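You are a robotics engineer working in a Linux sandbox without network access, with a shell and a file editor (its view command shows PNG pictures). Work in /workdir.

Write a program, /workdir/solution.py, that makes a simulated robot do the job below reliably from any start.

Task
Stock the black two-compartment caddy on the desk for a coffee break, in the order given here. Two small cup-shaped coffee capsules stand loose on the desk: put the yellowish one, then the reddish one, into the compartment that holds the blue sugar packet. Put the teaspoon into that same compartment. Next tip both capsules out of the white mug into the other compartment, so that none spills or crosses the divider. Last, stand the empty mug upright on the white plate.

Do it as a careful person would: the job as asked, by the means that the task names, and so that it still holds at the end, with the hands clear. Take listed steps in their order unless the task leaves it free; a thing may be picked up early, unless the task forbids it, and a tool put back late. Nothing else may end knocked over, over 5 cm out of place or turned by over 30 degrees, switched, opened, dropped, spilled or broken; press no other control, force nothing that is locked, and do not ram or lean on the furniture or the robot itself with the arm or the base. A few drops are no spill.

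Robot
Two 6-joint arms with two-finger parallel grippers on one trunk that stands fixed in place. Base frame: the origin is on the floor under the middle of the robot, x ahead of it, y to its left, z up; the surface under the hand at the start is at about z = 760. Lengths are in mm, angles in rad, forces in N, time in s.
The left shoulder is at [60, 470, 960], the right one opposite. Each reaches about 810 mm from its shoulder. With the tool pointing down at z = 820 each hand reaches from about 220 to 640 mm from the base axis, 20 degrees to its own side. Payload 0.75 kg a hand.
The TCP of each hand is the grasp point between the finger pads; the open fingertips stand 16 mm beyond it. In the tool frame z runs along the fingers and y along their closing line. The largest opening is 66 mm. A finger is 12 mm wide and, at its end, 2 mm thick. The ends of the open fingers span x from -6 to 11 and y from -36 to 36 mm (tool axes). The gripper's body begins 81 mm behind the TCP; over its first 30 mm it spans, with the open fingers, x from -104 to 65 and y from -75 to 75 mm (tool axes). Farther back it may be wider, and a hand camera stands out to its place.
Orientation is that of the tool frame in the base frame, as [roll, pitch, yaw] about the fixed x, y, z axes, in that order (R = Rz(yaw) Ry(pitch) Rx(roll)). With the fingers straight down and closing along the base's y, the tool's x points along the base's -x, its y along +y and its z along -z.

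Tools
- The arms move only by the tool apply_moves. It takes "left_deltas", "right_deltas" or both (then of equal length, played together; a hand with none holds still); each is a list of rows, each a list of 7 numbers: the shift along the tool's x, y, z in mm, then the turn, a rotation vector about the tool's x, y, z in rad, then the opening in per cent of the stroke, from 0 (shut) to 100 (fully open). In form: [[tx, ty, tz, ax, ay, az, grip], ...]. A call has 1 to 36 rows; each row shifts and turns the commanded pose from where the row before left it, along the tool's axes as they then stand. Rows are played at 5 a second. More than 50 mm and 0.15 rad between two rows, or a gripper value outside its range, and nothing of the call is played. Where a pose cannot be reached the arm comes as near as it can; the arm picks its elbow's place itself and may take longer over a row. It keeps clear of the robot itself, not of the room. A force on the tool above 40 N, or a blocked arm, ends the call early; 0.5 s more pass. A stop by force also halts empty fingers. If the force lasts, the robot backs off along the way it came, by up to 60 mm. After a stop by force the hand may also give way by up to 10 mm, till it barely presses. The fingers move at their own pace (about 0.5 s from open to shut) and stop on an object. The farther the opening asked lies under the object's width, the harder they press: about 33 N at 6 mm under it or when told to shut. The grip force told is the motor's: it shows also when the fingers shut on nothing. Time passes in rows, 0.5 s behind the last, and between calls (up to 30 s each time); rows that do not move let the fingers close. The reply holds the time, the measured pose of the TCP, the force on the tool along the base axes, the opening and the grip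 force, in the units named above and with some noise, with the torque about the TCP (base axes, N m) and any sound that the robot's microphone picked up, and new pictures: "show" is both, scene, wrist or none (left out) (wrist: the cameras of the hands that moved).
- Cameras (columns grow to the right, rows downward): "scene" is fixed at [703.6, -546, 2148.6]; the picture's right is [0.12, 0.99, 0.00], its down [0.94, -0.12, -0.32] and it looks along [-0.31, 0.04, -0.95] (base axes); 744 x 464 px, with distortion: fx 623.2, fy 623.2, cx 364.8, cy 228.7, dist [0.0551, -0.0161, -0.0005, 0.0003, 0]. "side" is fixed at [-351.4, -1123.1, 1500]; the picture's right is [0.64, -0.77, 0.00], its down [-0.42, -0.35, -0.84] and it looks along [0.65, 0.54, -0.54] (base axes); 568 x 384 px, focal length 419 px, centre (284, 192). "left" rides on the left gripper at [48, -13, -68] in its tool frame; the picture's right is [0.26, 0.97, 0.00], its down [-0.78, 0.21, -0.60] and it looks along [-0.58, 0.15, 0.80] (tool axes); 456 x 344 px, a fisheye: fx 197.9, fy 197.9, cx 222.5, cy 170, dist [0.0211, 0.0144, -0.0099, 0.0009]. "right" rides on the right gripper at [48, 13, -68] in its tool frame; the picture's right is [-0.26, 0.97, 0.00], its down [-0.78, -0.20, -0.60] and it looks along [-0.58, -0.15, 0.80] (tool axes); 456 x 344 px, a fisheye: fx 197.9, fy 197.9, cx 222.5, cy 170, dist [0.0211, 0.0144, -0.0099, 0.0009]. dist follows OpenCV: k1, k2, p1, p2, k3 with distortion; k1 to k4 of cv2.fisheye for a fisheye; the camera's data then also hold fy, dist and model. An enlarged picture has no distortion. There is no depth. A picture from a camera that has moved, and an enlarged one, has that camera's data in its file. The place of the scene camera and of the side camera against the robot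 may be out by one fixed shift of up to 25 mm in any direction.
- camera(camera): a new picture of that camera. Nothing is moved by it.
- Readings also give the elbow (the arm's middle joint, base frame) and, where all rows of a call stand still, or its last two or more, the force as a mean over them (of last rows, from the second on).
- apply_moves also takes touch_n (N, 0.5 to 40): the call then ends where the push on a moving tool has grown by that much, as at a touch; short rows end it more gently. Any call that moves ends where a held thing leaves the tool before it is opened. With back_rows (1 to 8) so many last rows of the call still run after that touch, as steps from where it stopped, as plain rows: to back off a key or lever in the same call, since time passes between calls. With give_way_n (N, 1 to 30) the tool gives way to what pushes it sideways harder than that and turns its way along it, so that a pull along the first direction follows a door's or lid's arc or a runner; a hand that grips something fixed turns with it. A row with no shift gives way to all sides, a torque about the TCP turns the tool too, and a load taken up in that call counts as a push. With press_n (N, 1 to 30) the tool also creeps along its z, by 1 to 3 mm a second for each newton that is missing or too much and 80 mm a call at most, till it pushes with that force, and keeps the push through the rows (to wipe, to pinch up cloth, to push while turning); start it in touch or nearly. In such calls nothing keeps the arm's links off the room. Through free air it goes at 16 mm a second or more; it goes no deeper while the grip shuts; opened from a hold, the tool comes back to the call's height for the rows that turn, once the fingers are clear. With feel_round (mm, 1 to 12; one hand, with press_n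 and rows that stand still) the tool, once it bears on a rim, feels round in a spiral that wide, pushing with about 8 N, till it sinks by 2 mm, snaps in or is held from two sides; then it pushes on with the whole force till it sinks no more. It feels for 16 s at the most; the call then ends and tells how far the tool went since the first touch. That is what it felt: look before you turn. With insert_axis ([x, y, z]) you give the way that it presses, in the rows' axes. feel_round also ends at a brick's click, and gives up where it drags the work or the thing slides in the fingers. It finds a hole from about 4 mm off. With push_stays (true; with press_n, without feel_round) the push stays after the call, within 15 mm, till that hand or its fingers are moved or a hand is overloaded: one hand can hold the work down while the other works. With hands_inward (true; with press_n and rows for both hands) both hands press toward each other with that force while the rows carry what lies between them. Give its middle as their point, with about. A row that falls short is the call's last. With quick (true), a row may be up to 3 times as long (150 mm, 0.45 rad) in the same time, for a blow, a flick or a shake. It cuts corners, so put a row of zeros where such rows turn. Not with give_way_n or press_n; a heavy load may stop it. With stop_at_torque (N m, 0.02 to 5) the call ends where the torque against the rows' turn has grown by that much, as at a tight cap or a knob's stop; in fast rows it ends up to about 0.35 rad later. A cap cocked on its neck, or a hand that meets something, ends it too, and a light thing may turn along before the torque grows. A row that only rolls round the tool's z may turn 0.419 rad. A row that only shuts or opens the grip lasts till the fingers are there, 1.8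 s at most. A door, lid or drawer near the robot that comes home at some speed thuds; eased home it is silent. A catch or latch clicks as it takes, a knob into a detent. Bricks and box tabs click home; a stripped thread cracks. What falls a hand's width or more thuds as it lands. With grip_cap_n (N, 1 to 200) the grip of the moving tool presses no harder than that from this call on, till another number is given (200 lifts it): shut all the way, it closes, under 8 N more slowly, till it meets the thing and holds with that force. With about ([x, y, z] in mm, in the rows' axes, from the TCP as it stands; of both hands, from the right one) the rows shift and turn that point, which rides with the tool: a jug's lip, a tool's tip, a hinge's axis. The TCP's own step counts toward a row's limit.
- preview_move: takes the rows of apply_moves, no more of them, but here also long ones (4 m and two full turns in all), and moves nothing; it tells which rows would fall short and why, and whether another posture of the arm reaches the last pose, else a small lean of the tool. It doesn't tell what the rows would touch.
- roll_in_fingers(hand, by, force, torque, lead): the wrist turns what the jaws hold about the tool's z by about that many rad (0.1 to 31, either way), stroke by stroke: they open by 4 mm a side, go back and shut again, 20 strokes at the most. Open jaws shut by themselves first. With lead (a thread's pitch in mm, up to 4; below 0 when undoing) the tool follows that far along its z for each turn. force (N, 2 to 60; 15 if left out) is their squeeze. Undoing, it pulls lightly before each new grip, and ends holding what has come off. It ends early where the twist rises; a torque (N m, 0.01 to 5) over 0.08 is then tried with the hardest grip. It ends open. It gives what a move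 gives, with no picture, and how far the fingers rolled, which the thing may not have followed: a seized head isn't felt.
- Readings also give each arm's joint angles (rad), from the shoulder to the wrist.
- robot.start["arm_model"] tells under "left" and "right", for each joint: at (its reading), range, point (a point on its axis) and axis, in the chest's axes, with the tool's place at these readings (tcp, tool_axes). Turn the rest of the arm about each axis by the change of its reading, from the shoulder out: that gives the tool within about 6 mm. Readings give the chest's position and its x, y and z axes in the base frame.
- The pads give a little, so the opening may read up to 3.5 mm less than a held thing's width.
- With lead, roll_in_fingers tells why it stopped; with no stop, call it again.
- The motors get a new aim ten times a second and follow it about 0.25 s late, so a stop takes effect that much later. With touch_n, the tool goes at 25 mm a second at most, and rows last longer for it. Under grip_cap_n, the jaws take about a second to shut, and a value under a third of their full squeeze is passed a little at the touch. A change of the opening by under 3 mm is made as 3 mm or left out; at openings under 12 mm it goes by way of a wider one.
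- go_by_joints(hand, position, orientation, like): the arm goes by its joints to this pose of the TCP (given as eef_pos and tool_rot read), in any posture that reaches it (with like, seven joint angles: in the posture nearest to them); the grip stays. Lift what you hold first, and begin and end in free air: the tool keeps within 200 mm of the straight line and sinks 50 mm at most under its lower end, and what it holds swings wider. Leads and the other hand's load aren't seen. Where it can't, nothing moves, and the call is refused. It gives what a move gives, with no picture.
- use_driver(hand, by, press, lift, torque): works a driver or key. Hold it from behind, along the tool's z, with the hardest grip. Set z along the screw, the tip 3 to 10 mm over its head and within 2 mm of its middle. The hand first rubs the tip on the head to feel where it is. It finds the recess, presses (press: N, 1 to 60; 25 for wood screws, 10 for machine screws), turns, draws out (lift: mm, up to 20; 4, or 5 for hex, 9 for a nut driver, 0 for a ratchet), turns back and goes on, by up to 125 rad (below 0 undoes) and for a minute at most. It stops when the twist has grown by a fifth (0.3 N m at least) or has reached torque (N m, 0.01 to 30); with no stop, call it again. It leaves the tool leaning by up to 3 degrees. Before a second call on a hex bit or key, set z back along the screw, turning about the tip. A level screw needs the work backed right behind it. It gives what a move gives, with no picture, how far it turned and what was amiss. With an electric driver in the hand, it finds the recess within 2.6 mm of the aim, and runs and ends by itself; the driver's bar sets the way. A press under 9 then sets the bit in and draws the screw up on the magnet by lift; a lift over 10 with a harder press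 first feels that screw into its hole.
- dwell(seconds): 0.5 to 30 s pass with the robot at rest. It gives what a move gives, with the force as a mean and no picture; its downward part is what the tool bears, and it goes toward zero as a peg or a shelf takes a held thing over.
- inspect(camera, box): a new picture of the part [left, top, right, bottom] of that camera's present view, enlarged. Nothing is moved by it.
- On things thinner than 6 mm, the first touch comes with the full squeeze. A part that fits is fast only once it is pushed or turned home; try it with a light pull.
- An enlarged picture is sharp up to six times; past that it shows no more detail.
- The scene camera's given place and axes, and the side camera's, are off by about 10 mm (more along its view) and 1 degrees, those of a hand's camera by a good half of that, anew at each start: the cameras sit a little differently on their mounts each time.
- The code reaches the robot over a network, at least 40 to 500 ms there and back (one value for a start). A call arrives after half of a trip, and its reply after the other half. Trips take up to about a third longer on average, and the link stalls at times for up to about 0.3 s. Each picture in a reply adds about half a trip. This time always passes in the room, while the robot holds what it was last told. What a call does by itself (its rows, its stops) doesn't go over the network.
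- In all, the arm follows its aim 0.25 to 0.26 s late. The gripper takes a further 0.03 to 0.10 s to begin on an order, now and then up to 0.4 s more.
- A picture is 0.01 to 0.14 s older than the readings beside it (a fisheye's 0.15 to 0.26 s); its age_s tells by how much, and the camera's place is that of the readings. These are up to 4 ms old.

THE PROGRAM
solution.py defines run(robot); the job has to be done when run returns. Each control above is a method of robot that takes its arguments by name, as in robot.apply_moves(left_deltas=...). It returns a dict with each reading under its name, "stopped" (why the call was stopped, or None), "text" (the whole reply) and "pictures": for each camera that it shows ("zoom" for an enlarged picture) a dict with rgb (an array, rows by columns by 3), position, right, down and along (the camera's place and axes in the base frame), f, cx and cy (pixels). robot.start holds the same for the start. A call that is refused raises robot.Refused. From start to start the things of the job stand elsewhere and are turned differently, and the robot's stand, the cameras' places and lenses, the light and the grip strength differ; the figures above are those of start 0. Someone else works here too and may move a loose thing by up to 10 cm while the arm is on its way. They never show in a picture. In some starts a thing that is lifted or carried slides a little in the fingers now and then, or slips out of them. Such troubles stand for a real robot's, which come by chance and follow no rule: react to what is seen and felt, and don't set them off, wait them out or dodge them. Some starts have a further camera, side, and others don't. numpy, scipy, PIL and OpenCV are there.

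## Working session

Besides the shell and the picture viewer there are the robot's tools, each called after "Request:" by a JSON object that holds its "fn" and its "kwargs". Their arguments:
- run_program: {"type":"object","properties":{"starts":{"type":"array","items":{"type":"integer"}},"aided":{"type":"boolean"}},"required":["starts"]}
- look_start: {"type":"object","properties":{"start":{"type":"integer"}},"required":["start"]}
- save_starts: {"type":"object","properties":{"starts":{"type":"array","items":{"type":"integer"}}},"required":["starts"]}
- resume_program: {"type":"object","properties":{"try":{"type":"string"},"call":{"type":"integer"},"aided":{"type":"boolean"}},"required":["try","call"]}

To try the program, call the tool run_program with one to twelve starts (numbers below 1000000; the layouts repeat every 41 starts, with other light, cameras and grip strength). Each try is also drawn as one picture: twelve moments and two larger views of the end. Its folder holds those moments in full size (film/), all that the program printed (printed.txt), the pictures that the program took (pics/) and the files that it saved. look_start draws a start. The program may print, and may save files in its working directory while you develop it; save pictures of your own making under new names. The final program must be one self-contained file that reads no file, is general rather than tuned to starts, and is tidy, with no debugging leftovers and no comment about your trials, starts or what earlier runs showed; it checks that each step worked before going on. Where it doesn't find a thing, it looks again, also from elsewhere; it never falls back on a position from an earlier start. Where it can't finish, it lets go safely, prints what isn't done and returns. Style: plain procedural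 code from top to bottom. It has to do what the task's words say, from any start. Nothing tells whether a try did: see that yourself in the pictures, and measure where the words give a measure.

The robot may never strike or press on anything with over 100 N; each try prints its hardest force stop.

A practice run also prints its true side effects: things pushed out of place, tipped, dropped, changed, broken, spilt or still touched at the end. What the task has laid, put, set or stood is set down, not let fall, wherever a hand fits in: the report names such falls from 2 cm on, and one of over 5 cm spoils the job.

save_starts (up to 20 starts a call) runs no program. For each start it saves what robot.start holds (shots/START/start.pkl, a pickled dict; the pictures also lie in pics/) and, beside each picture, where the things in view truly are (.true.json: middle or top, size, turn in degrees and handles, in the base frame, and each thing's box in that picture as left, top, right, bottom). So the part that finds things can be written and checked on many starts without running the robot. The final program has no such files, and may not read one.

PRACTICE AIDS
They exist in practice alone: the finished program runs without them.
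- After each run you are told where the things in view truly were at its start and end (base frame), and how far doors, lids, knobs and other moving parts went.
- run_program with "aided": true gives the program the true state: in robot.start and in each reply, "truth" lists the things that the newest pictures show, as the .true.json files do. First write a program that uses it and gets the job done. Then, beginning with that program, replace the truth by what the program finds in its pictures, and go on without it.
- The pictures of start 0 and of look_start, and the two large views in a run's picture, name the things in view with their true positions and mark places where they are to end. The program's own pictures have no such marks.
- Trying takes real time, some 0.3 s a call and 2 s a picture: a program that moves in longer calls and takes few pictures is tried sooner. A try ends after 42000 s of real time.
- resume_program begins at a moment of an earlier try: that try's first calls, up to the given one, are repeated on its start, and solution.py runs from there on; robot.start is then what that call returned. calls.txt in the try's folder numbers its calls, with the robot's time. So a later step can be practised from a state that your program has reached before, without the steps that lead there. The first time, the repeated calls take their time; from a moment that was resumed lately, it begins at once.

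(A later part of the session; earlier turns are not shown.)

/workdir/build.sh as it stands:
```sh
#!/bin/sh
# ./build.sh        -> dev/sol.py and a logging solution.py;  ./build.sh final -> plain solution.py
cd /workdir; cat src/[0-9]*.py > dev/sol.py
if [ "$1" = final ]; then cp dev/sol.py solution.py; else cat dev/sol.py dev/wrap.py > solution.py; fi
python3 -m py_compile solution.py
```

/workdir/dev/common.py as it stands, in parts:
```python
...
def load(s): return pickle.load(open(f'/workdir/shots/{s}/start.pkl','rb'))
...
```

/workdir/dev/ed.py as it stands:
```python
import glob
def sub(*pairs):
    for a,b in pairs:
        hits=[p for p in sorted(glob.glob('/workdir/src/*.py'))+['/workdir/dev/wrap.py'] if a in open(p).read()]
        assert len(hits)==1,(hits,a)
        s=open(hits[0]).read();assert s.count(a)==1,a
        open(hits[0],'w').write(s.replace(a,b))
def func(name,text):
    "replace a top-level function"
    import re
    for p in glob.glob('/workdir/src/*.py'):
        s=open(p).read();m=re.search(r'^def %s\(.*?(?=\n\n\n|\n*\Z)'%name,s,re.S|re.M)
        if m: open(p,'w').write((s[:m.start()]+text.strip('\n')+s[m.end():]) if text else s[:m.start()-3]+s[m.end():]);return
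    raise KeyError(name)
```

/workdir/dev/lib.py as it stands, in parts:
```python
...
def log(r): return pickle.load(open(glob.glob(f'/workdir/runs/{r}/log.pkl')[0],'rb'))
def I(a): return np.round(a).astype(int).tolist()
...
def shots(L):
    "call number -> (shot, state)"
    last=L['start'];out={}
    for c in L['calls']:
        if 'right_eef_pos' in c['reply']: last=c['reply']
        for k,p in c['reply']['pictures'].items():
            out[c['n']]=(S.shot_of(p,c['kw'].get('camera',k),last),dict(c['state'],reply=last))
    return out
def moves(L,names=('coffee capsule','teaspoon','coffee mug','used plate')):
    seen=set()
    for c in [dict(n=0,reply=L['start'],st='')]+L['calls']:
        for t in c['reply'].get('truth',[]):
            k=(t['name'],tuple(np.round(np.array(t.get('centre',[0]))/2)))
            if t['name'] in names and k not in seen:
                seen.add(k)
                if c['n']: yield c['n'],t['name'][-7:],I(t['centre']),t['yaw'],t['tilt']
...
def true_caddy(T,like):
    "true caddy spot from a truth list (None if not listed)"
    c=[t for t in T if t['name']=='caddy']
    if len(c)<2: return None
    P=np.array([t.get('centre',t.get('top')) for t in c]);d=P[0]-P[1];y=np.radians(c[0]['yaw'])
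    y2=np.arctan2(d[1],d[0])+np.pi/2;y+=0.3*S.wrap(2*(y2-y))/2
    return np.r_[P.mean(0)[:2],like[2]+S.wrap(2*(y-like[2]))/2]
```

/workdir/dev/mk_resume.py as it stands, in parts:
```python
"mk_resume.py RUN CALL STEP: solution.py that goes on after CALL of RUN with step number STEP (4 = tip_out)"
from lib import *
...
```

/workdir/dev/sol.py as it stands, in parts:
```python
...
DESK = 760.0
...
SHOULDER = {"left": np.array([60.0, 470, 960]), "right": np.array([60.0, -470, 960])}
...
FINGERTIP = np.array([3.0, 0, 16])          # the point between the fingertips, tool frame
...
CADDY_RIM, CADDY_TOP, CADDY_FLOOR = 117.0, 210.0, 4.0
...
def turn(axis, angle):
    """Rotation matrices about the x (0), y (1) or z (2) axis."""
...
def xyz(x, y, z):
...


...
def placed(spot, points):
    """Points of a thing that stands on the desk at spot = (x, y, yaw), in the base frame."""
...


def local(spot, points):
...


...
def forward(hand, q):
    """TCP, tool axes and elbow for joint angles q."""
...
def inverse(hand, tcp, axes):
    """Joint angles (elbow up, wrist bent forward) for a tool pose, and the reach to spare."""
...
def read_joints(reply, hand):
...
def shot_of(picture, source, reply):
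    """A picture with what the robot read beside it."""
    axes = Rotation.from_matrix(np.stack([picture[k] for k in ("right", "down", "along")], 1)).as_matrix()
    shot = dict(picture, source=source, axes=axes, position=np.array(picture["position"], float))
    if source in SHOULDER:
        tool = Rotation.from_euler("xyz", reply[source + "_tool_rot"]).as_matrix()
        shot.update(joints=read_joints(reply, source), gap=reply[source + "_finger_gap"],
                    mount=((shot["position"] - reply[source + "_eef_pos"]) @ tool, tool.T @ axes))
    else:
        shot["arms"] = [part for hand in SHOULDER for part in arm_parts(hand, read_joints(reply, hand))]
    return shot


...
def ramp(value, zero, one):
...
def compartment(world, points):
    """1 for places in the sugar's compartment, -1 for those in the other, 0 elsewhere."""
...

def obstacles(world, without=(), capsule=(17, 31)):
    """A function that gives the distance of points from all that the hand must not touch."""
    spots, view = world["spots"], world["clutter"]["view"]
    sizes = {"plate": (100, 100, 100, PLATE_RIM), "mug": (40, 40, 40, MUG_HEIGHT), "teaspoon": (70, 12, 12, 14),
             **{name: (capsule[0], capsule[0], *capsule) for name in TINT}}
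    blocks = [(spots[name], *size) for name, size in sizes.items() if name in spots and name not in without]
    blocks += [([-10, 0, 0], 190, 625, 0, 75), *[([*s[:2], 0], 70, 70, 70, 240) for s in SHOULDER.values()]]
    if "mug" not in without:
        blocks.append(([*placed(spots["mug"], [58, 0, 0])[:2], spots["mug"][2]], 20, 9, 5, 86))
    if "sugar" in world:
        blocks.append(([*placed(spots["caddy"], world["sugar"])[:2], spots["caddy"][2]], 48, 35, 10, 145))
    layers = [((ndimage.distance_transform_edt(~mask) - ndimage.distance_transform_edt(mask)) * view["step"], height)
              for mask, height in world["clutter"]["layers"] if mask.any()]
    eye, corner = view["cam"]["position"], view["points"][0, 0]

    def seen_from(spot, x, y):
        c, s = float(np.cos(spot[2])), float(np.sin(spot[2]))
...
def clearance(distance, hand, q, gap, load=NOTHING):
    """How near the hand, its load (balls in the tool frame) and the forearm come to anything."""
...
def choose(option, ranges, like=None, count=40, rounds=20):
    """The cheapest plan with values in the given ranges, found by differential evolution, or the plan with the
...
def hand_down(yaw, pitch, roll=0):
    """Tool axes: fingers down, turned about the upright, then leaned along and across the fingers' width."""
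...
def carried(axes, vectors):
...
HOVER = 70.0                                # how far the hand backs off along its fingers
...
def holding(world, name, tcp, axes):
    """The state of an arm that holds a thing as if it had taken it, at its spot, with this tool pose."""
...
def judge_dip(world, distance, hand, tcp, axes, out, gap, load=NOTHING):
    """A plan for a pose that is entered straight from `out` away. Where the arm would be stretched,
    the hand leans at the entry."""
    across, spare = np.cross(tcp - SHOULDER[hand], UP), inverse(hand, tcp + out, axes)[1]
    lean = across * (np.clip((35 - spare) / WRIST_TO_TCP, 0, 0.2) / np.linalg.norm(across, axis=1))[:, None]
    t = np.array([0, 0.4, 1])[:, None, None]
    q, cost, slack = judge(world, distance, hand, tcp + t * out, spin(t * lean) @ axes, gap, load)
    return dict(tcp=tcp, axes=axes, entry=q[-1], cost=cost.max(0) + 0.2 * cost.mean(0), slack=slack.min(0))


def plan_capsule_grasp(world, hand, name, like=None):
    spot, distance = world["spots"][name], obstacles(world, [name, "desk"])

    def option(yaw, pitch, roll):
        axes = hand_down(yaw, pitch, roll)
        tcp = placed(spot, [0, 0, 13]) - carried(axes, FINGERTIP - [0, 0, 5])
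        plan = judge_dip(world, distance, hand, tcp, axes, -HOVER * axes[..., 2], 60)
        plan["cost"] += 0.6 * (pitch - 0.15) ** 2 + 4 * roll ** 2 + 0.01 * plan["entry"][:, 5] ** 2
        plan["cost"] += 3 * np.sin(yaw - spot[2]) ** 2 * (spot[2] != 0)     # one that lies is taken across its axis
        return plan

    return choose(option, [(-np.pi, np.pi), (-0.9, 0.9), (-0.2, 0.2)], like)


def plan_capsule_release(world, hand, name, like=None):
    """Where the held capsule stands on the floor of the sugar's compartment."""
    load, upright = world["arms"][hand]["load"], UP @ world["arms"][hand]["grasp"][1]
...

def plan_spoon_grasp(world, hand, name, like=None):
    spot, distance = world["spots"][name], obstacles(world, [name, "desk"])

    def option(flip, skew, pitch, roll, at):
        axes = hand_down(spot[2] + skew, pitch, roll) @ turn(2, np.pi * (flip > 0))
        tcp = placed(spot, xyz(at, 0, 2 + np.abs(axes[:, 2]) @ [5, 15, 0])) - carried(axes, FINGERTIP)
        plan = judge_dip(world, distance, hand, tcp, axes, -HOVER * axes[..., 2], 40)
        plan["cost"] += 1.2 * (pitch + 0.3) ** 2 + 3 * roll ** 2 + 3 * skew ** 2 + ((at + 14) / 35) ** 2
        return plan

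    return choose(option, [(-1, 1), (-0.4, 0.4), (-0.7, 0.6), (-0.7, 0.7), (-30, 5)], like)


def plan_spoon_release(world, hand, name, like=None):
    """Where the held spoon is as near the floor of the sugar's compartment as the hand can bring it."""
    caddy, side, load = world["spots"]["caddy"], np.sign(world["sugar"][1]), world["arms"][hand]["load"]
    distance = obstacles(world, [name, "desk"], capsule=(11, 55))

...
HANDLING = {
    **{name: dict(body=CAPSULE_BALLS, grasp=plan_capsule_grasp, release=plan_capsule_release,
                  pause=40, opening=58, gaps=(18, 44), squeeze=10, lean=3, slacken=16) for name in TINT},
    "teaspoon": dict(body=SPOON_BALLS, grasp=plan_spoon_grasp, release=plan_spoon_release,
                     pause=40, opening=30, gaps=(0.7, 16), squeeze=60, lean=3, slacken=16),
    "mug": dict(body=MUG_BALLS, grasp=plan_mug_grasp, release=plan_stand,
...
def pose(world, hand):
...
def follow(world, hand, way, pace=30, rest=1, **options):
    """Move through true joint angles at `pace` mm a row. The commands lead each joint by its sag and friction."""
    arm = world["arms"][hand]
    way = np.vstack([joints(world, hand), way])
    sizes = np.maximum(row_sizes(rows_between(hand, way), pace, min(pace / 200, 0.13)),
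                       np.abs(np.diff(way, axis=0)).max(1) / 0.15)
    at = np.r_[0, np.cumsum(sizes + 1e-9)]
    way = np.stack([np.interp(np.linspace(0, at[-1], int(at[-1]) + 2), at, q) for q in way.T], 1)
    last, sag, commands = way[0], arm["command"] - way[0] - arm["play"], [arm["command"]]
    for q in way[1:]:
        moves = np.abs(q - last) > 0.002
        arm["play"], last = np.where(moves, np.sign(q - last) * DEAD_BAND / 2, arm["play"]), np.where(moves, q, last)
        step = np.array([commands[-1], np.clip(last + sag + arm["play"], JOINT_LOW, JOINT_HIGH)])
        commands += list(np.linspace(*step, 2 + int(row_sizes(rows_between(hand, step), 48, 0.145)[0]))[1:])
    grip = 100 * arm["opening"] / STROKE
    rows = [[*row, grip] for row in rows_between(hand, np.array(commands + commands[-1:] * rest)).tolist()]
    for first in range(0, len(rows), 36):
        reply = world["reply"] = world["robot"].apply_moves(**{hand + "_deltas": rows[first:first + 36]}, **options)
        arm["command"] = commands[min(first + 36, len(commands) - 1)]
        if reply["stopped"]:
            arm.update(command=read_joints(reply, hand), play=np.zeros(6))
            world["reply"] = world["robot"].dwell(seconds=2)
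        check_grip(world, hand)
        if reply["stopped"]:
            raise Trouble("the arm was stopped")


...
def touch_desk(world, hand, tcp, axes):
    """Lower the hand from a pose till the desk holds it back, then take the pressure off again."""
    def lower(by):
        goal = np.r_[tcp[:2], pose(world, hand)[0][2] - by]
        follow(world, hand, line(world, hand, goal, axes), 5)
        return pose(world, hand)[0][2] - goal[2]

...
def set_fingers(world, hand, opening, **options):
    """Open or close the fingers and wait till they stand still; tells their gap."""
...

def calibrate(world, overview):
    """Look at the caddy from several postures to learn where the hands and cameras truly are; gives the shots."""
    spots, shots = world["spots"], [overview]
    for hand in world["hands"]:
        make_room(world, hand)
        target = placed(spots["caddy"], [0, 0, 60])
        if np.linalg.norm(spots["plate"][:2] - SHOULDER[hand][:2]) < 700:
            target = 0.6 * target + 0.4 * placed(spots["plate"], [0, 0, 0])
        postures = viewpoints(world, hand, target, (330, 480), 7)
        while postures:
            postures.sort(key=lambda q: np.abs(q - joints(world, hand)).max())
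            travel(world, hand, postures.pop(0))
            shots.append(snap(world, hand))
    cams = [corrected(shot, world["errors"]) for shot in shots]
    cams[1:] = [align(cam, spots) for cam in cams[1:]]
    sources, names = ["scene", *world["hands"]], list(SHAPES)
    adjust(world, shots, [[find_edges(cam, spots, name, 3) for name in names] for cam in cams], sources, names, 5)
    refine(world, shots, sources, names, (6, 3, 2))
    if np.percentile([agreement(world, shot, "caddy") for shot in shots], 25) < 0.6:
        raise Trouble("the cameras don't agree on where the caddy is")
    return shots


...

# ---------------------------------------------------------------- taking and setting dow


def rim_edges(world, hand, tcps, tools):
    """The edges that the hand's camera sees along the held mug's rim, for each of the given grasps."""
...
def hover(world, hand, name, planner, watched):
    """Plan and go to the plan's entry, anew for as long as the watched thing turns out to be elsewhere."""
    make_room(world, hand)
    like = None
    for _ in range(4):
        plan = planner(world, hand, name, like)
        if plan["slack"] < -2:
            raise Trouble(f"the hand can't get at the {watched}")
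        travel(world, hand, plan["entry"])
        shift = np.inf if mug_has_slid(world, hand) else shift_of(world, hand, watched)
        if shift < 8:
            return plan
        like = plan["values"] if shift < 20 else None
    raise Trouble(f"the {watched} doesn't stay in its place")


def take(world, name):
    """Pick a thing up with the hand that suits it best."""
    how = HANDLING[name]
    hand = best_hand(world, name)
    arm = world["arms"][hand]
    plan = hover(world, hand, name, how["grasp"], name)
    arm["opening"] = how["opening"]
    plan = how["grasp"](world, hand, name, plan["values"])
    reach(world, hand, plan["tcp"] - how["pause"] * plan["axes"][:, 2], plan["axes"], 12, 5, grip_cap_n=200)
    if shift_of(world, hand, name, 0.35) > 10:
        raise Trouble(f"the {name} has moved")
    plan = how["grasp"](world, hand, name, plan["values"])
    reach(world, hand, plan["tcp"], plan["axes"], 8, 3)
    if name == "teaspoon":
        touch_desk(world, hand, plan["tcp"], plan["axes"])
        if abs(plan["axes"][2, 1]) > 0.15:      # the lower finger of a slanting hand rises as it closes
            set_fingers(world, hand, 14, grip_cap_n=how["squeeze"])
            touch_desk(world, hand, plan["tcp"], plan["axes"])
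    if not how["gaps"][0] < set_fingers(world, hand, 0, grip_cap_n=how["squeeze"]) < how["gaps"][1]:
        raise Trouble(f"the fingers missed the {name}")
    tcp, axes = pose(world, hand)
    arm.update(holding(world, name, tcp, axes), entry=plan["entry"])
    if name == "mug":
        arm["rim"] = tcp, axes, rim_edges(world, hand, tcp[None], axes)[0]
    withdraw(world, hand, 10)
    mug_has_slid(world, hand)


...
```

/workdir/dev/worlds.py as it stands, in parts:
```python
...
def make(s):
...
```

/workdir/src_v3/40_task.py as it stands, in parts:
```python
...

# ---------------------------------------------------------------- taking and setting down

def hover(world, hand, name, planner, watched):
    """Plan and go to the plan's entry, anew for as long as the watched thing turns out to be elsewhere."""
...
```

View /workdir/pics/t.png

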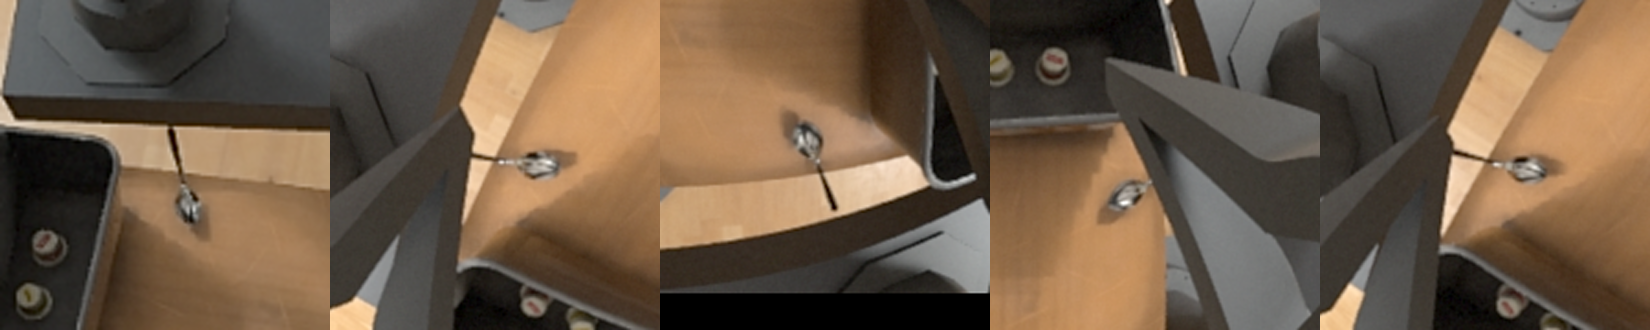

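```bash
cd /workdir/dev; cat worlds.py mk_worlds.py t_plan.py; python3 - <<'E'
from lib import *
import os
for d in sorted(glob.glob('/workdir/runs/0[12]*/log.pkl')):
    r=d.split('/')[-2]
    if r[:3] in('018','019','020','021','022','023','024','026','027'): continue
    try: L=log(r)
    except Exception as e: continue
    if 'truth' not in L.get('start',{}): continue
    T0=L['start']['truth'];cad=true_caddy(T0,np.zeros(3))
    try: ms=list(moves(L))
    except Exception: continue
    out=[]
    for n,name,c,yaw,tilt in ms:
        st=L['calls'][n-1]['st']
        if c[2]<(810 if 'mug' in name else 775) and st and st[0] in('travel','reach','shift_of','park') and not any(a['holds'] for a in L['calls'][n-1]['state']['arms'].values()) or 'plate' in name:
            d0=min(np.linalg.norm(np.array(t['centre'])[:2]-c[:2]) for t in T0 if t['name'].endswith(name)) if any(t['name'].endswith(name) for t in T0) else -1
            if 15<d0<130: out.append((n,name[-5:],I(S.local(L['end']['spots']['caddy'],np.array(c)))[:2],int(d0)))
    print(r,out[-3:])
E
```

```text
from lib import *
class Fake:
    Refused=RuntimeError
    def __init__(s,d): s.start=d
    def camera(s,camera): return s.start
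def make(s):
    d=load(s);w=dict(robot=Fake(d),reply=d,spots={},hands=[],tipped=False,doubted={n:[] for n in S.SMALL},errors={k:0*v for k,v in S.ERROR_SPREAD.items()},
        arms={h:dict(S.EMPTY,command=S.read_joints(d,h),play=np.zeros(6),opening=66,trail=[]) for h in S.SHOULDER})
    L=layout(s);sh=S.snap(w,'scene')
    w['spots']={'caddy':L['caddy'],'mug':L['mug'],'plate':np.r_[L['plate'],0]}
    for reach in (20,12,8,4,2):
        cam=S.corrected(sh,w['errors']);S.adjust(w,[sh],[[S.find_edges(cam,w['spots'],n,reach) for n in S.SHAPES]],['scene'],[],max(reach/4,.6))
    S.map_clutter(w,S.corrected(sh,w['errors']));w['sugar']=np.array([107,57,117.])
    for n,p in zip(S.SMALL,[np.r_[c,0] for c in L['caps']][:2]+[L['spoon']]): w['spots'][n]=p;S.erase_clutter(w,n)
    w['hands']=[h for h in ('right','left') if np.linalg.norm(L['caddy'][:2]-S.SHOULDER[h][:2])<780]
    return w
if __name__=='__main__':
    for s in range(41):
        L=layout(s);c=L['caddy'];print(s,I(S.local(c,S.SHOULDER['right'])[:2]),I(S.local(c,np.r_[L['mug'][:2],0])[:2]),round(np.degrees(S.wrap(L['mug'][2]-c[2]))),I(S.local(c,np.r_[L['plate'],0])[:2]),len(L['caps']),end=' | ')
from common import *
import sol as S
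from t_scene import new
W={}
for s in range(60):
    d=load(s);w=new();sh=S.shot_of(d['pictures']['scene'],'scene',d);S.survey(w,sh);W[s]=w
pickle.dump(W,open('/tmp/worlds.pkl','wb'))
from t_clut import *
from multiprocessing import Pool
def one(s):
    w=full(s);c=w['spots']['caddy'];o='%d'%s;t=time.time();I=lambda a:np.round(a).astype(int).tolist()
    if 'small' in sys.argv:
      for n in S.SMALL:
        g,r,B=(S.plan_spoon_grasp,S.plan_spoon_release,S.SPOON_BALLS) if n=='teaspoon' else (S.plan_capsule_grasp,S.plan_capsule_release,S.CAPSULE_BALLS)
        h='left' if c[1]>-300 else 'right'
        p=g(w,h,n);load=S.in_hand(B,w['spots'][n],p['tcp'],p['axes']);q=r(w,h,n,load)
        at=(q['tcp']+load[:,:3]@q['axes'].T).mean(0);w['spots'][n]=np.r_[at[:2],0]
        tl=lambda a:np.degrees(np.arccos(-a[2,2]))
        o+=' | g%d t%d r%d t%d y%d %s'%(p['slack'],tl(p['axes']),q['slack'],tl(q['axes']),np.degrees(S.wrap(np.arctan2(q['axes'][1,0],q['axes'][0,0])-c[2])),I(S.local(c,at)))+(' f%d'%q['fall'] if 'fall' in q else '')
    else:
        p=S.plan_mug_grasp(w,'right');q=p['pour']
        o+=' %.2f s%d %s pour s%d m%d %s %s %s %s'%(p['cost'],p['slack'],I(np.degrees(p['values'])),q['slack'],q['margin'],I(np.degrees(q['values'][:2])),I(q['values'][2:]),I(np.degrees(q['q'][0,3:])),I(np.degrees(q['q'][-1])))
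    return o+' %.1fs'%(time.time()-t)
if __name__=='__main__':
  for o in Pool(2).imap(one,[0,1,3,4,6,9,12,14,17,20,27,31,33,35,40]): print(o)Traceback (most recent call last):
  File "<stdin>", line 8, in <module>
AttributeError: 'list' object has no attribute 'get'
```

```bash
cd /workdir/dev; cat > moved.py <<'E'
from lib import *
for d in sorted(glob.glob('/workdir/runs/%s*/log.pkl'%sys.argv[1])):
  r=d.split('/')[-2]
  if r[:3] in('010','018','019','020','021','022','023','024','026','027'): continue
  try:
    L=log(r);T0=L['start']['truth'];out=[]
    for n,name,c,yaw,tilt in moves(L):
        st=L['calls'][n-1]['st']
        if c[2]<(810 if 'mug' in name else 775) and st and st[0] in('travel','reach','shift_of','park') and not any(a['holds'] for a in L['calls'][n-1]['state']['arms'].values()) or 'plate' in name:
            t=min([t['centre'] for t in T0 if t['name'].endswith(name)],key=lambda t:np.linalg.norm(np.array(t)[:2]-c[:2]));d0=np.linalg.norm(np.array(t)[:2]-c[:2])
            f=lambda c:I(S.local(L['calls'][n-1]['state']['spots']['caddy'],np.array(c)))[:2]
            if 15<d0<130: out.append((n,name[-5:],f(t),f(c),int(d0)))
    cs=[true_caddy(c['reply'].get('truth',[]),np.zeros(3)) for c in L['calls']];cs=np.array([c for c in cs if c is not None])
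    print(r,out[:2],'caddy %d'%np.linalg.norm(cs[-1,:2]-cs[0,:2]))
  except Exception as e: print(r,'fail',repr(e)[:50])
E
python3 moved.py '0[12]'
```

```text
011_start2 [] caddy 0
012_start45 [] caddy 0
012_start50 [] caddy 0
012_start55 [] caddy 0
012_start61 [] caddy 0
012_start72 [] caddy 0
013_start45 [(20, 'psule', [-14, 180], [-70, 181], 56), (21, 'psule', [-14, 180], [-75, 180], 60)] caddy 0
013_start50 [] caddy 3
014_start44 [] caddy 1
014_start45 [(22, 'psule', [30, 260], [-23, 267], 52)] caddy 0
014_start55 [(43, 'psule', [-37, 197], [24, 248], 78)] caddy 1
014_start57 [] caddy 0
014_start58 [] caddy 0
014_start61 [] caddy 0
014_start72 [] caddy 0
014_start73 [] caddy 0
015_start58 [(22, 'psule', [-99, 183], [-78, 176], 22), (23, 'psule', [-99, 183], [-47, 164], 56)] caddy 0
015_start65 [(68, 'spoon', [-99, 300], [-67, 257], 53)] caddy 53
015_start87 [(150, 'plate', [8, -324], [-12, -307], 26)] caddy 0
016_start42 [] caddy 0
016_start65 [] caddy 5
016_start67 [] caddy 0
017_start100 [] caddy 3
017_start115 [] caddy 0
017_start117 [] caddy 0
017_start84 [] caddy 0
017_start86 [] caddy 0
017_start88 [] caddy 0
017_start90 [] caddy 0
017_start92 [(36, 'psule', [-140, 265], [-92, 233], 57), (37, 'psule', [-140, 265], [-91, 232], 59)] caddy 1
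025_start88 [] caddy 0
028_start100 [(45, 'psule', [-6, 326], [-44, 260], 76)] caddy 1
028_start115 [] caddy 0
028_start125 [] caddy 1
028_start65 [] caddy 0
028_start90 [] caddy 0
028_start92 [] caddy 1
029_start123 [(22, 'psule', [-113, 310], [-69, 268], 60), (23, 'psule', [-28, 168], [-51, 249], 84)] caddy 0
029_start130 [] caddy 0
029_start134 [] caddy 0
029_start135 [(64, 'spoon', [-5, 341], [53, 413], 93)] caddy 0
029_start136 [] caddy 1
029_start138 [(50, 'psule', [11, 217], [58, 183], 58), (51, 'psule', [11, 217], [58, 183], 58)] caddy 37
029_start142 [] caddy 1
029_start144 [] caddy 0
029_start145 [] caddy 0
029_start146 [] caddy 2
```

```bash
cd /workdir/dev; cat > slips.py <<'E'
from lib import *
for d in sorted(glob.glob('/workdir/runs/%s*/log.txt'%sys.argv[1])):
  r=d.split('/')[-2]
  if 'slipped' not in open(d).read(): continue
  try:
    L=log(r);M=list(moves(L))
    for c in L['calls']:
        for h,a in c['state']['arms'].items():
            g=c['reply'].get(h+'_finger_gap')
            if a['holds'] and g is not None and g<S.HANDLING[a['holds']]['gaps'][0] and c['k']=='apply_moves':
                cad=c['state']['spots']['caddy'];f=lambda p:I(S.local(cad,np.array(p,float)))
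                p=S.forward(h,S.read_joints(c['reply'],h)+c['state']['errors'][h][:6])[0]
                print(r,c['n'],a['holds'][:6],c['st'][0],'from',f(a['grasp'][0])[:2],'hand',f(p),(c['reply']['stopped'] or '')[8:17],[(m[0],f(m[2]),m[4]) for m in M if c['n']<=m[0]<c['n']+6 and a['holds'][-3:] in m[1]][:2])
  except Exception as e: print(r,'fail',repr(e)[:50])
E
python3 slips.py '0[12]'
```

```text
014_start55 80 teaspo withdraw from [-123, 444] hand [-145, 413, 35] in row 6  [(80, [-119, 428, 7], 13)]
017_start88 75 teaspo withdraw from [-15, 377] hand [-14, 368, 56] in row 7  [(75, [-4, 367, 7], 18)]
017_start88 97 teaspo travel from [-9, 370] hand [-70, 326, 148] in row 5  [(97, [-7, 259, 7], 5)]
017_start88 177 mug travel from [-141, -267] hand [-48, -292, 241] in row 6  [(177, [-179, -437, 29], 89)]
017_start90 101 mug withdraw from [-140, -257] hand [-147, -254, 146] in row 9  [(101, [-163, -256, 48], 0)]
025_start88 11 mug travel from [-140, -267] hand [-55, -294, 229] in row 7  [(11, [-176, -329, 30], 89)]
026_start90 39 mug reach from [-141, -266] hand [-5, -318, 104] in row 3  [(39, [34, -288, 54], 0)]
028_start92 46 yellow withdraw from [-156, 206] hand [-151, 217, 60] in row 5  [(46, [-149, 207, 13], 0)]
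029_start142 73 teaspo travel from [-181, 269] hand [-83, 131, 226] in row 14 [(73, [-6, 146, 7], 13)]
029_start142 97 teaspo travel from [-20, 147] hand [-87, 208, 202] in row 7  [(97, [5, 244, 8], 176)]
029_start144 81 teaspo travel from [-44, 355] hand [-65, 194, 209] in row 9  [(81, [-196, 157, 0], 13)]
029_start146 45 yellow travel from [-101, 229] hand [-99, 224, 176] in row 5  [(45, [-104, 239, 13], 0)]
```

```bash
cd /workdir/dev; cat > mk_cal.py <<'E'
"calibration shots + truth checkpoints of all logged runs -> /tmp/cal.pkl"
from lib import *
out={}
for d in sorted(glob.glob('/workdir/runs/0*/log.pkl')):
  r=d.split('/')[-2]
  if int(r[:3]) not in (14,15,16,17,28,29) and int(r[:3])<30: continue
  try:
    L=log(r);sh=shots(L)
    ns=[c['n'] for c in L['calls'] if c['k']=='camera' and c['st'][0]=='calibrate']
    if not ns or 'truth' not in L['start']: continue
    n0=max(n for n in sh if n<ns[0]);st0=L['calls'][n0]['state'];st1=L['calls'][ns[-1]]['state']
    pts=[];cad=true_caddy(L['start']['truth'],st1['spots']['caddy'])
    for c in L['calls']:
        for h,a in c['state']['arms'].items():
            if a['holds'] and 'caps' in a['holds'] and c['k']=='apply_moves' and c['st'][0] in('withdraw','travel','reach') and c['st'][1]!='park' and c['reply'][h+'_finger_gap']>18:
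                q=S.read_joints(c['reply'],h);p=S.forward(h,q+st1['errors'][h][:6])[0]
                T=[np.array(t['centre']) for t in c['reply']['truth'] if t['name']=='coffee capsule' and np.linalg.norm(t['centre']-p)<35]
                if T: pts.append((a['holds'],h,c['st'][0],q,T[0]))
    out[r]=dict(shots=[sh[n][0] for n in [n0]+ns],before=st0,after=st1,pts=pts,caddy=cad,truth=L['start']['truth'])
  except Exception as e: print(r,'fail',repr(e)[:50])
pickle.dump(out,open('/tmp/cal.pkl','wb'))
E
python3 mk_cal.py; cat > t_cal2.py <<'E'
from lib import *
D=pickle.load(open('/tmp/cal.pkl','rb'))
def errs(d,st):
    o=[]
    for name,h,what,q,T in d['pts']:
        if what=='reach' and d['caddy'] is not None:
            p,R,_=S.forward(h,q+st['errors'][h][:6]);p=p+R@[3,0,11]
            o.append(S.local(d['caddy'],T)-S.local(st['spots']['caddy'],p))
    return np.array(o).reshape(-1,3)
if __name__=='__main__':
  for r,d in D.items():
    if d['caddy'] is None: continue
    e=d['after']['spots']['caddy']-d['caddy']
    print(r[1:3],r[9:],*[I(x) for x in errs(d,d['after'])[:2]],'cad',I(e*[1,1,573]),end=' | ')
E
python3 t_cal2.py | sed 's/, /,/g'
```

```text
14 44 [-2,5,1] [-2,3,2] cad [0,3,-5] | 14 45 [0,-2,3] [0,-2,2] cad [-4,-6,-7] | 14 55 [1,-1,2] [2,-1,2] cad [3,-1,-6] | 14 57 [4,2,3] [4,2,3] cad [1,7,-1] | 14 58 [0,-1,-1] [0,-1,-1] cad [9,6,5] | 14 61 [3,2,1] [3,1,2] cad [2,12,-4] | 14 72 [0,1,3] [1,2,4] cad [8,1,-2] | 14 73 [4,0,1] [4,-5,1] cad [9,6,-4] | 15 58 [1,2,-3] [0,3,-3] cad [9,7,4] | 15 65 [2,4,1] [3,5,1] cad [-1,1,-12] | 15 87 [6,2,-1] [6,3,-1] cad [-4,5,-3] | 16 42 cad [-1,7,-5] | 16 65 cad [0,2,-13] | 16 67 cad [7,1,-14] | 17 100 [2,0,2] [1,1,2] cad [0,1,-4] | 17 115 [3,-1,2] [5,-2,1] cad [7,6,-12] | 17 117 [1,-2,-2] [2,-2,-2] cad [0,8,3] | 17 84 [1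,-1,-1] [3,2,4] cad [6,2,-9] | 17 86 [1,-4,1] [0,2,-2] cad [-7,-11,-11] | 17 88 [4,3,0] [4,4,-2] cad [1,16,-3] | 17 90 [4,0,3] [6,0,1] cad [0,2,-9] | 17 92 [0,3,-5] [1,3,1] cad [-2,3,-4] | 28 100 [3,4,2] [4,3,0] cad [2,0,-3] | 28 115 [2,2,0] [3,4,3] cad [4,4,-7] | 28 125 [2,3,1] [2,3,0] cad [5,4,-7] | 28 65 [3,4,0] [4,7,-1] cad [0,2,-14] | 28 90 [3,3,3] [3,1,2] cad [-1,1,-8] | 28 92 [3,6,3] [2,3,-4] cad [0,1,-13] | 29 123 [-1,1,1] [0,1,4] cad [0,4,2] | 29 130 [4,2,3] [5,4,2] cad [-4,6,-12] | 29 134 [3,3,2] [2,0,2] cad [5,-2,-7] | 29 135 [3,1,0] [2,1,1] cad [13,5,4] | 29 138 [2,-1,7] [1,-1,7] cad [4,-3,-13] | 29 142 [2,0,-2] [1,1,-1] cad [-4,2,-4] | 29 146 [-1,6,-6] [0,5,-1] cad [4,2,-14] | 
```

```bash
cd /workdir/dev; cat > downs.py <<'E'
from lib import *
for d in sorted(glob.glob('/workdir/runs/%s*/log.pkl'%sys.argv[1])):
    r=d.split('/')[-2];L=log(r);o=r[1:3]+' '+r[9:]
    for c,b,d in zip(L['calls'][1:],L['calls'],L['calls'][2:]):
        for h,a in c['state']['arms'].items():
            if a['holds'] and c['st'][0]=='set_down' and c['k']=='apply_moves' and 'truth' in c['reply']:
                p=S.forward(h,S.read_joints(c['reply'],h)+c['state']['errors'][h][:6])[0]
                g=lambda c:min([t for t in c['reply']['truth'] if a['holds'][-3:] in t['name'][-3:]],key=lambda t:np.linalg.norm(t['centre']-p),default=None)
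                if g(c) and g(d): o+=' | %s z%d fall%d F%d'%(a['holds'][0],p[2]-760,g(c)['centre'][2]-g(d)['centre'][2],c['reply'][h+'_wrist_force'][2]-b['reply'][h+'_wrist_force'][2])
    print(o)
E
python3 downs.py '02[89]'; python3 - <<'E'
from lib import *
L=log('029_start138');print(L['calls'][32]['reply']['text'][:700]);print(L['calls'][40]['reply']['right_torque'],L['calls'][39]['reply']['right_torque'],L['end']['errors']['scene'])
E
```

```text
28 100 | y z28 fall5 F7 | r z32 fall6 F4 | t z44 fall24 F11 | m z75 fall0 F15
28 115 | y z29 fall4 F7 | r z24 fall1 F5 | t z46 fall20 F10 | m z87 fall4 F10
28 125 | y z26 fall1 F3 | r z28 fall3 F5 | t z46 fall21 F15 | m z75 fall0 F8
28 65 | y z27 fall1 F7 | r z28 fall2 F7 | t z45 fall22 F11 | m z78 fall2 F8
28 90 | y z27 fall5 F0 | r z32 fall8 F8 | t z47 fall24 F10 | m z75 fall0 F8
28 92 | y z28 fall5 F5 | r z32 fall0 F6 | t z48 fall20 F9 | m z84 fall0 F10
29 123 | y z26 fall2 F6 | r z31 fall9 F7 | t z46 fall22 F25 | m z73 fall0 F7
29 130 | y z25 fall2 F2 | r z28 fall5 F9 | t z46 fall22 F10 | m z76 fall0 F7
29 134 | y z29 fall4 F3 | r z29 fall5 F1 | t z53 fall24 F5 | m z74 fall0 F6
29 135 | y z28 fall2 F5 | r z28 fall5 F7
29 136 | y z28 fall4 F6 | r z26 fall1 F8 | t z47 fall23 F19 | m z73 fall0 F10
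29 138 | y z29 fall0 F-7 | y z28 fall9 F10
29 142 | y z28 fall1 F10 | r z31 fall5 F5 | t z46 fall23 F11 | m z75 fall0 F7
29 144 | y z27 fall1 F0 | r z26 fall0 F10
29 145 | y z30 fall6 F11 | r z34 fall11 F18 | t z61 fall31 F2 | m z74 fall0 F7
29 146 | y z33 fall1 F5 | r z33 fall5 F5 | t z47 fall21 F10 | m z73 fall0 F11
time: 69.3
left_eef_pos: [300.2, 470.2, 1157.5]
left_tool_rot: [-3.14, -0.009, 3.14]
left_wrist_force: [-2.0, -1.1, -2.8]
left_torque: [0.07, -0.33, 0.04]
left_finger_gap: 66.0
left_gripper_force: 0.0
left_joint angles: [-0.002, -0.337, 0.0, 1.587, 0.002, 1.901, -0.003]
left_elbow: [16.9, 470.1, 1263.2]
right_eef_pos: [324.4, -501.6, 784.9]
right_tool_rot: [-3.121, -0.241, -1.927]
right_wrist_force: [0.7, 0.0, 0.2]
right_torque: [0.42, -0.21, 0.15]
right_finger_gap: 31.2
right_gripper_force: 9.0
right_joint angles: [0.052, 0.232, 0.0, 2.384, -0.393, 0.639, -0.836]
right_elbow: [186.9, -463.3, 1238.0]
right joints allow a turn about the tool's z of: [3.84, -2.094]
chest position: [-0.1, -0.1,
[1.11, -0.34, 0.16] [-0.03, 0.33, -0.1] [ -4.52 -27.71 -24.85   0.01  -0.    -0.01]
```

```bash
cd /workdir; cp -r src src_v4; cd dev; cat > t_moved.py <<'E'
"grasp + release feasibility for displaced things"
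from worlds import *
from multiprocessing import Pool
import os
def dense(w,h,n,p,gap):
    d=S.obstacles(w,[n,'desk']);q=np.linspace(S.inverse(h,p['tcp'],p['axes'])[0],p['entry'],20)
    return min(S.clearance(d,h,q,gap).min(),p['slack'])
def one(s):
    f='/tmp/w%d.pkl'%s
    if not os.path.exists(f): w=make(s);w.pop('robot');pickle.dump(w,open(f,'wb'))
    w=pickle.load(open(f,'rb'));R=np.random.default_rng(s);c=w['spots']['caddy'];out=[]
    for n,inside in zip(S.SMALL,([-70,45,0],[-10,45,0],[0,0,0])):
        if n not in w['spots']: continue
        home=w['spots'][n];d=S.obstacles(w,[n,'desk']);H=S.HANDLING[n];k=0
        for _ in range(60):
            a=R.uniform(0,6.3);sp=home+np.r_[R.uniform(50,100)*np.array([np.cos(a),np.sin(a)]),R.uniform(-.3,.3)*(n=='teaspoon')]
            P=S.placed(sp,H['body'][:,:3])
            if d(P).min()<3 or S.local(c,P)[:,0].min()<-195 or np.abs(S.local(c,P)[:,1]).min()<135: continue
            w['spots'][n]=sp;t=time.time()
            h,p=min(((h,H['grasp'](w,h,n)) for h in w['hands']),key=lambda x:x[1]['cost'])
            out.append((s,n,sp,I(S.local(c,S.placed(sp,[0,0,0]))[:2]),int(np.linalg.norm(sp[:2]-S.SHOULDER[h][:2])),round(float(dense(w,h,n,p,p.get('opening',H['opening'])))),p['values'],time.time()-t,h));k+=1
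            if k==(4 if n=='teaspoon' else 2): break
        w['spots'][n]=np.r_[S.placed(c,inside)[:2],0]
    return out
if __name__=='__main__':
    O=sum(Pool(2).map(one,range(41)),[]);pickle.dump(O,open('/tmp/moved.pkl','wb'))
    for k in ('caps','spoon'):
        v=np.array([o[5] for o in O if k in o[1]]);print(k,len(v),'<0:',(v<0).sum(),'<5:',(v<5).sum(),'<10:',(v<10).sum(),'time',np.max([o[7] for o in O if k in o[1]]).round(1))
    if len(sys.argv)>1:
      for o in O:
        if o[5]<int(sys.argv[1]): print(o[0],o[1][:3],*o[3:6],np.round(o[6],1).tolist())
E
export OMP_NUM_THREADS=1; time python3 t_moved.py 3 | sed 's/, /,/g'
```

```text
caps 164 <0: 7 <5: 8 <10: 13 time 0.4
spoon 164 <0: 5 <5: 6 <10: 7 time 0.4
4 yel [57,211] 677 2 [-1.2,-0.6,0.2]
4 yel [44,153] 636 -9 [-1.6,-0.8,0.2]
14 tea [-33,457] 754 -31 [0.2,0.4,-0.5,0.7,-1.0]
14 tea [-29,477] 772 -20 [0.8,0.4,-0.7,0.7,-30.0]
16 red [88,403] 745 -3 [3.0,0.9,-0.0]
17 tea [-6,510] 785 -26 [-1.0,-0.3,-0.7,-0.7,-30.0]
17 tea [7,479] 769 -2 [1.0,-0.2,-0.7,-0.7,-29.9]
18 red [85,359] 751 -10 [3.1,0.9,0.2]
18 red [38,404] 753 -13 [0.2,-0.9,-0.2]
26 tea [103,349] 476 -8 [0.7,-0.2,-0.2,-0.7,-0.5]
27 red [88,182] 558 -3 [-3.0,0.7,0.1]
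28 red [118,163] 498 -9 [3.1,0.9,0.1]
37 red [83,274] 689 -4 [2.8,0.8,0.1]
real	0m51.053s
user	1m27.286s
sys	0m3.546s
```

```bash
cd /workdir/dev; python3 - <<'E'
from ed import *
sub(("taking and setting dow\n\n\n","taking and setting down\n\n"),
('''def obstacles(world, without=(), capsule=(17, 31)):
    """A function that gives the distance of points from all that the hand must not touch."""''',
'''def obstacles(world, without=(), capsule=(17, 31), solid=False):
    """A function that gives the distance of points from all that the hand must not touch; the caddy may count as solid."""'''),
('''    if "mug" not in without:
        blocks.append(''','''    if solid:
        blocks.append((spots["caddy"], 162, 111, 28, CADDY_RIM))
    if "mug" not in without:
        blocks.append('''),
("t = np.array([0, 0.4, 1])[:, None, None]","t = np.array([0, 0.2, 0.5, 1])[:, None, None]"),
('if plan["slack"] < -2:','if plan["slack"] < -1:'),
('''def plan_capsule_grasp(''','''def choose_grasp(option, ranges, like):
    """The cheapest grasp; where room is scarce, it is searched for more thoroughly."""
    plans = [choose(option, ranges, like)]
    if like is None and plans[0]["cost"] > 0.6:
        plans += [choose(option, ranges, None, 80, 40) for _ in range(4)]
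    return min(plans, key=lambda plan: plan["cost"])


def plan_capsule_grasp('''))
func('plan_capsule_grasp','''
def plan_capsule_grasp(world, hand, name, like=None):
    spot = world["spots"][name]
    distance = obstacles(world, [name, "desk"], solid=not compartment(world, spot))

    def option(yaw, pitch, roll, opening):
        axes = hand_down(yaw, pitch, roll)
        tips = fingertips_at(placed(spot, [0, 0, 14]), axes, opening, 9 - 12 * np.abs(roll))
        plan = judge_dip(world, distance, hand, tips - carried(axes, FINGERTIP), axes, -HOVER * axes[..., 2], opening)
        plan["cost"] += 0.6 * (pitch - 0.15) ** 2 + 4 * roll ** 2 + ((58 - opening) / 20) ** 2
        plan["cost"] += 0.01 * plan["entry"][:, 5] ** 2
        plan["cost"] += 3 * np.sin(yaw - spot[2]) ** 2 * (spot[2] != 0)     # one that lies is taken across its axis
        return dict(plan, opening=opening)

    return choose_grasp(option, [(-np.pi, np.pi), (-1.05, 1.05), (-0.5, 0.5), (46, 58)], like)
''')
E
grep -n "clearance(\|gap" ../src/3[02]*.py | cut -c1-150
```

```text
../src/30_plan.py:87:def clearance(distance, hand, q, gap, load=NOTHING):
../src/30_plan.py:90:    fingers = FINGER + [0, gap / 2, 0]
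../src/30_plan.py:106:def judge(world, distance, hand, tcp, axes, gap, load=NOTHING, wanted=10):
../src/30_plan.py:111:    clear = clearance(distance, hand, q, gap, load)
../src/30_plan.py:149:    gap = max(finger_gap(world, hand), arm["opening"])
../src/30_plan.py:161:        steps, clear = np.linalg.norm(np.diff(way, axis=1), axis=2), clearance(distance, hand, q, gap, arm["load"])
../src/32_grasp.py:25:def judge_dip(world, distance, hand, tcp, axes, out, gap, load=NOTHING):
../src/32_grasp.py:31:    q, cost, slack = judge(world, distance, hand, tcp + t * out, spin(t * lean) @ axes, gap, load)
../src/32_grasp.py:189:# with, the gaps that mean that it is held, the squeeze (N), how far the hand leans on it to set it down, and how
../src/32_grasp.py:193:                  pause=40, opening=58, gaps=(18, 44), squeeze=10, lean=3, slacken=16) for name in TINT},
../src/32_grasp.py:195:                     pause=40, opening=30, gaps=(0.7, 16), squeeze=60, lean=3, slacken=16),
../src/32_grasp.py:197:                pause=52, opening=40, gaps=(0.7, 14), squeeze=200, lean=8, slacken=25),
```

```bash
cd /workdir/dev; python3 - <<'E'
from ed import *
func('plan_capsule_grasp','''
def straddle(point, axes, opening, above):
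    """The TCP at which the open fingers straddle a point, with their lowest corner `above` the desk."""
    depth = (DESK + above + np.abs(axes[:, 2]) @ [5, opening / 2, 0] - point[..., 2]) / axes[:, 2, 2]
    return point + depth[:, None] * axes[..., 2] - carried(axes, FINGERTIP)


def plan_capsule_grasp(world, hand, name, like=None):
    spot, opening = world["spots"][name], HANDLING[name]["opening"]
    distance = obstacles(world, [name, "desk"], solid=not compartment(world, spot))

    def option(yaw, pitch, roll):
        axes = hand_down(yaw, pitch, roll)
        tcp = straddle(placed(spot, [0, 0, 18]), axes, opening, 9 - 12 * np.abs(roll))
        plan = judge_dip(world, distance, hand, tcp, axes, -HOVER * axes[..., 2], opening)
        plan["cost"] += 0.6 * (pitch - 0.15) ** 2 + 4 * roll ** 2 + 0.01 * plan["entry"][:, 5] ** 2
        plan["cost"] += 3 * np.sin(yaw - spot[2]) ** 2 * (spot[2] != 0)     # one that lies is taken across its axis
        return plan

    return choose_grasp(option, [(-np.pi, np.pi), (-1.05, 1.05), (-0.5, 0.5)], like)
''')
func('plan_spoon_grasp','''
def plan_spoon_grasp(world, hand, name, like=None):
    """A grasp of the handle; a slanting hand takes it near the bowl, where it arches highest.
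    Fingers that come down askew turn the spoon to the plan's spot as they close."""
    spot, opening = world["spots"][name], HANDLING[name]["opening"]
    distance = obstacles(world, [name, "desk"], solid=not compartment(world, spot))

    def option(flip, skew, pitch, roll, at):
        axes = hand_down(spot[2] + skew, pitch, roll) @ turn(2, np.pi * (flip > 0))
        point = placed(spot, xyz(at, 0, 9.5 + at / 8))
        plan = judge_dip(world, distance, hand, straddle(point, axes, opening, 2), axes, -HOVER * axes[..., 2], opening)
        plan["cost"] += 1.2 * (pitch + 0.3) ** 2 + 5 * roll ** 2 + 1.5 * skew ** 2
        plan["cost"] += ((at + 14 - 22 * ramp(np.abs(roll), 0.05, 0.25)) / 30) ** 2
        return dict(plan, spot=np.c_[point[:, :2] - at[:, None] * turn(2, spot[2] + skew)[:, :2, 0], spot[2] + skew])

    return choose_grasp(option, [(-1, 1), (-0.85, 0.85), (-1, 0.9), (-0.7, 0.7), (-35, 10)], like)
''')
sub(("pause=40, opening=58,","pause=40, opening=54,"),("pause=40, opening=30,","pause=40, opening=36,"),
('''        touch_desk(world, hand, plan["tcp"], plan["axes"])
        if abs(plan["axes"][2, 1]) > 0.15:      # the lower finger of a slanting hand rises as it closes
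            set_fingers(world, hand, 14, grip_cap_n=how["squeeze"])
''','''        touch_desk(world, hand, plan["tcp"], plan["axes"])
        for opening in (25, 15) if abs(plan["axes"][2, 1]) > 0.12 else ():      # the lower finger rises as it closes
            set_fingers(world, hand, opening, grip_cap_n=how["squeeze"])
'''),
('''    tcp, axes = pose(world, hand)
    arm.update(holding(''','''    tcp, axes = pose(world, hand)
    world["spots"][name] = plan.get("spot", world["spots"][name])
    arm.update(holding('''),
("goal = np.r_[tcp[:2], pose(world, hand)[0][2] - by]","goal = tcp + axes[:, 2] * (pose(world, hand)[0][2] - by - tcp[2]) / axes[2, 2]"))
E
../build.sh; export OMP_NUM_THREADS=1; time python3 t_moved.py 8 | sed 's/, /,/g'
```

```text
caps 164 <0: 3 <5: 5 <10: 9 time 6.4
spoon 164 <0: 1 <5: 5 <10: 6 time 6.5
4 yel [57,211] 677 7 [1.8,0.6,-0.4]
4 yel [44,153] 636 7 [1.6,0.9,-0.3]
14 tea [-33,457] 754 0 [1.0,0.8,-0.8,0.6,3.1]
14 tea [-29,477] 772 0 [-0.9,0.8,-1.0,0.5,-19.0]
16 red [88,403] 745 4 [3.0,1.0,0.2]
17 tea [-6,510] 785 0 [-0.6,-0.6,-1.0,-0.5,-31.8]
17 tea [7,479] 769 0 [-0.8,-0.7,-1.0,-0.1,-33.9]
18 red [85,359] 751 -4 [3.1,1.0,0.4]
18 red [38,404] 753 -1 [-2.9,1.0,0.3]
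26 tea [103,349] 476 -2 [1.0,-0.6,-0.8,-0.6,4.7]
27 red [88,182] 558 4 [-3.1,0.9,0.2]
28 red [118,163] 498 -3 [-2.9,0.6,0.5]
real	4m23.165s
user	7m27.576s
sys	0m17.376s
```

```bash
cd /workdir/dev; python3 mk_resume.py 029_start135 67 3
```

```text
(no output)
```

Request:
{"fn": "resume_program", "kwargs": {"try": "029_start135", "call": 67, "aided": true}}

```text
start 135: the program ran to its end; ended at 996 s after 317 calls; force stops 0; side effects: none; picture: runs/030_start135/film.png
truly, at the start (base frame, mm): coffee capsule middle [494.0, -552.0, 773.0], turned 63.0 degrees; caddy top [459.0, -770.0, 764.0], turned 129.0 degrees; coffee capsule middle [548.0, -670.0, 773.0], turned -88.0 degrees; teaspoon middle [686.0, -581.0, 767.0], turned -88.0 degrees; coffee mug middle [143.0, -825.0, 807.0], turned 129.0 degrees; caddy top [368.0, -845.0, 764.0], turned 129.0 degrees; coffee capsule middle [165.0, -852.0, 780.0], turned 129.0 degrees; coffee capsule middle [144.0, -826.0, 780.0], turned 129.0 degrees; used plate middle [51.0, -965.0, 770.0], turned 132.0 degrees
truly, at the end (base frame, mm): coffee capsule middle [403.0, -725.0, 777.0], turned 94.0 degrees; caddy top [459.0, -770.0, 764.0], turned 129.0 degrees; coffee capsule middle [460.0, -765.0, 777.0], turned -146.0 degrees; teaspoon middle [782.0, -581.0, 767.0], turned -73.0 degrees; coffee mug middle [143.0, -825.0, 807.0], turned 129.0 degrees; caddy top [368.0, -844.0, 764.0], turned 129.0 degrees; coffee capsule middle [165.0, -852.0, 780.0], turned 129.0 degrees; coffee capsule middle [144.0, -826.0, 780.0], turned 129.0 degrees; used plate middle [51.0, -965.0, 770.0], turned 132.0 degrees
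truly, parts that move: stitch selector turns from 0 (shut) to 70 (open) degrees: 0 at the start, 0 to 0 on the way, 0 at the end; handwheel turns from 0 (shut) to 360 (open) degrees: -0 at the start, -0 to -0 on the way, -0 at the end; winder spindle turns from 0 (shut) to 360 (open) degrees: 0 at the start, 0 to 0 on the way, 0 at the end; sewing speed dial turns from 0 (shut) to 70 (open) degrees: 0 at the start, 0 to 0 on the way, 0 at the end; letter scale tare button slides from 0 (shut) to 2 (open) mm: -0 at the start, -0 to -0 on the way, -0 at the end; charger contact 4 slides from 0 (shut) to 4 (open) mm: -0 at the start, -0 to -0 on the way, -0 at the end; sewing machine switch turns from 0 (shut) to 20 (open) degrees: -0 at the start, -0 to -0 on the way, -0 at the end; bobbin cover slides from 0 (shut) to 28 (open) mm: 0 at the start, 0 to 0 on the way, 0 at the end
Not done, because the teaspoon is not to be seen: put the teaspoon beside the sugar; tip the mug out into the other compartment; stand the mug on the plate; have both of the mug's capsules in the other compartment
```

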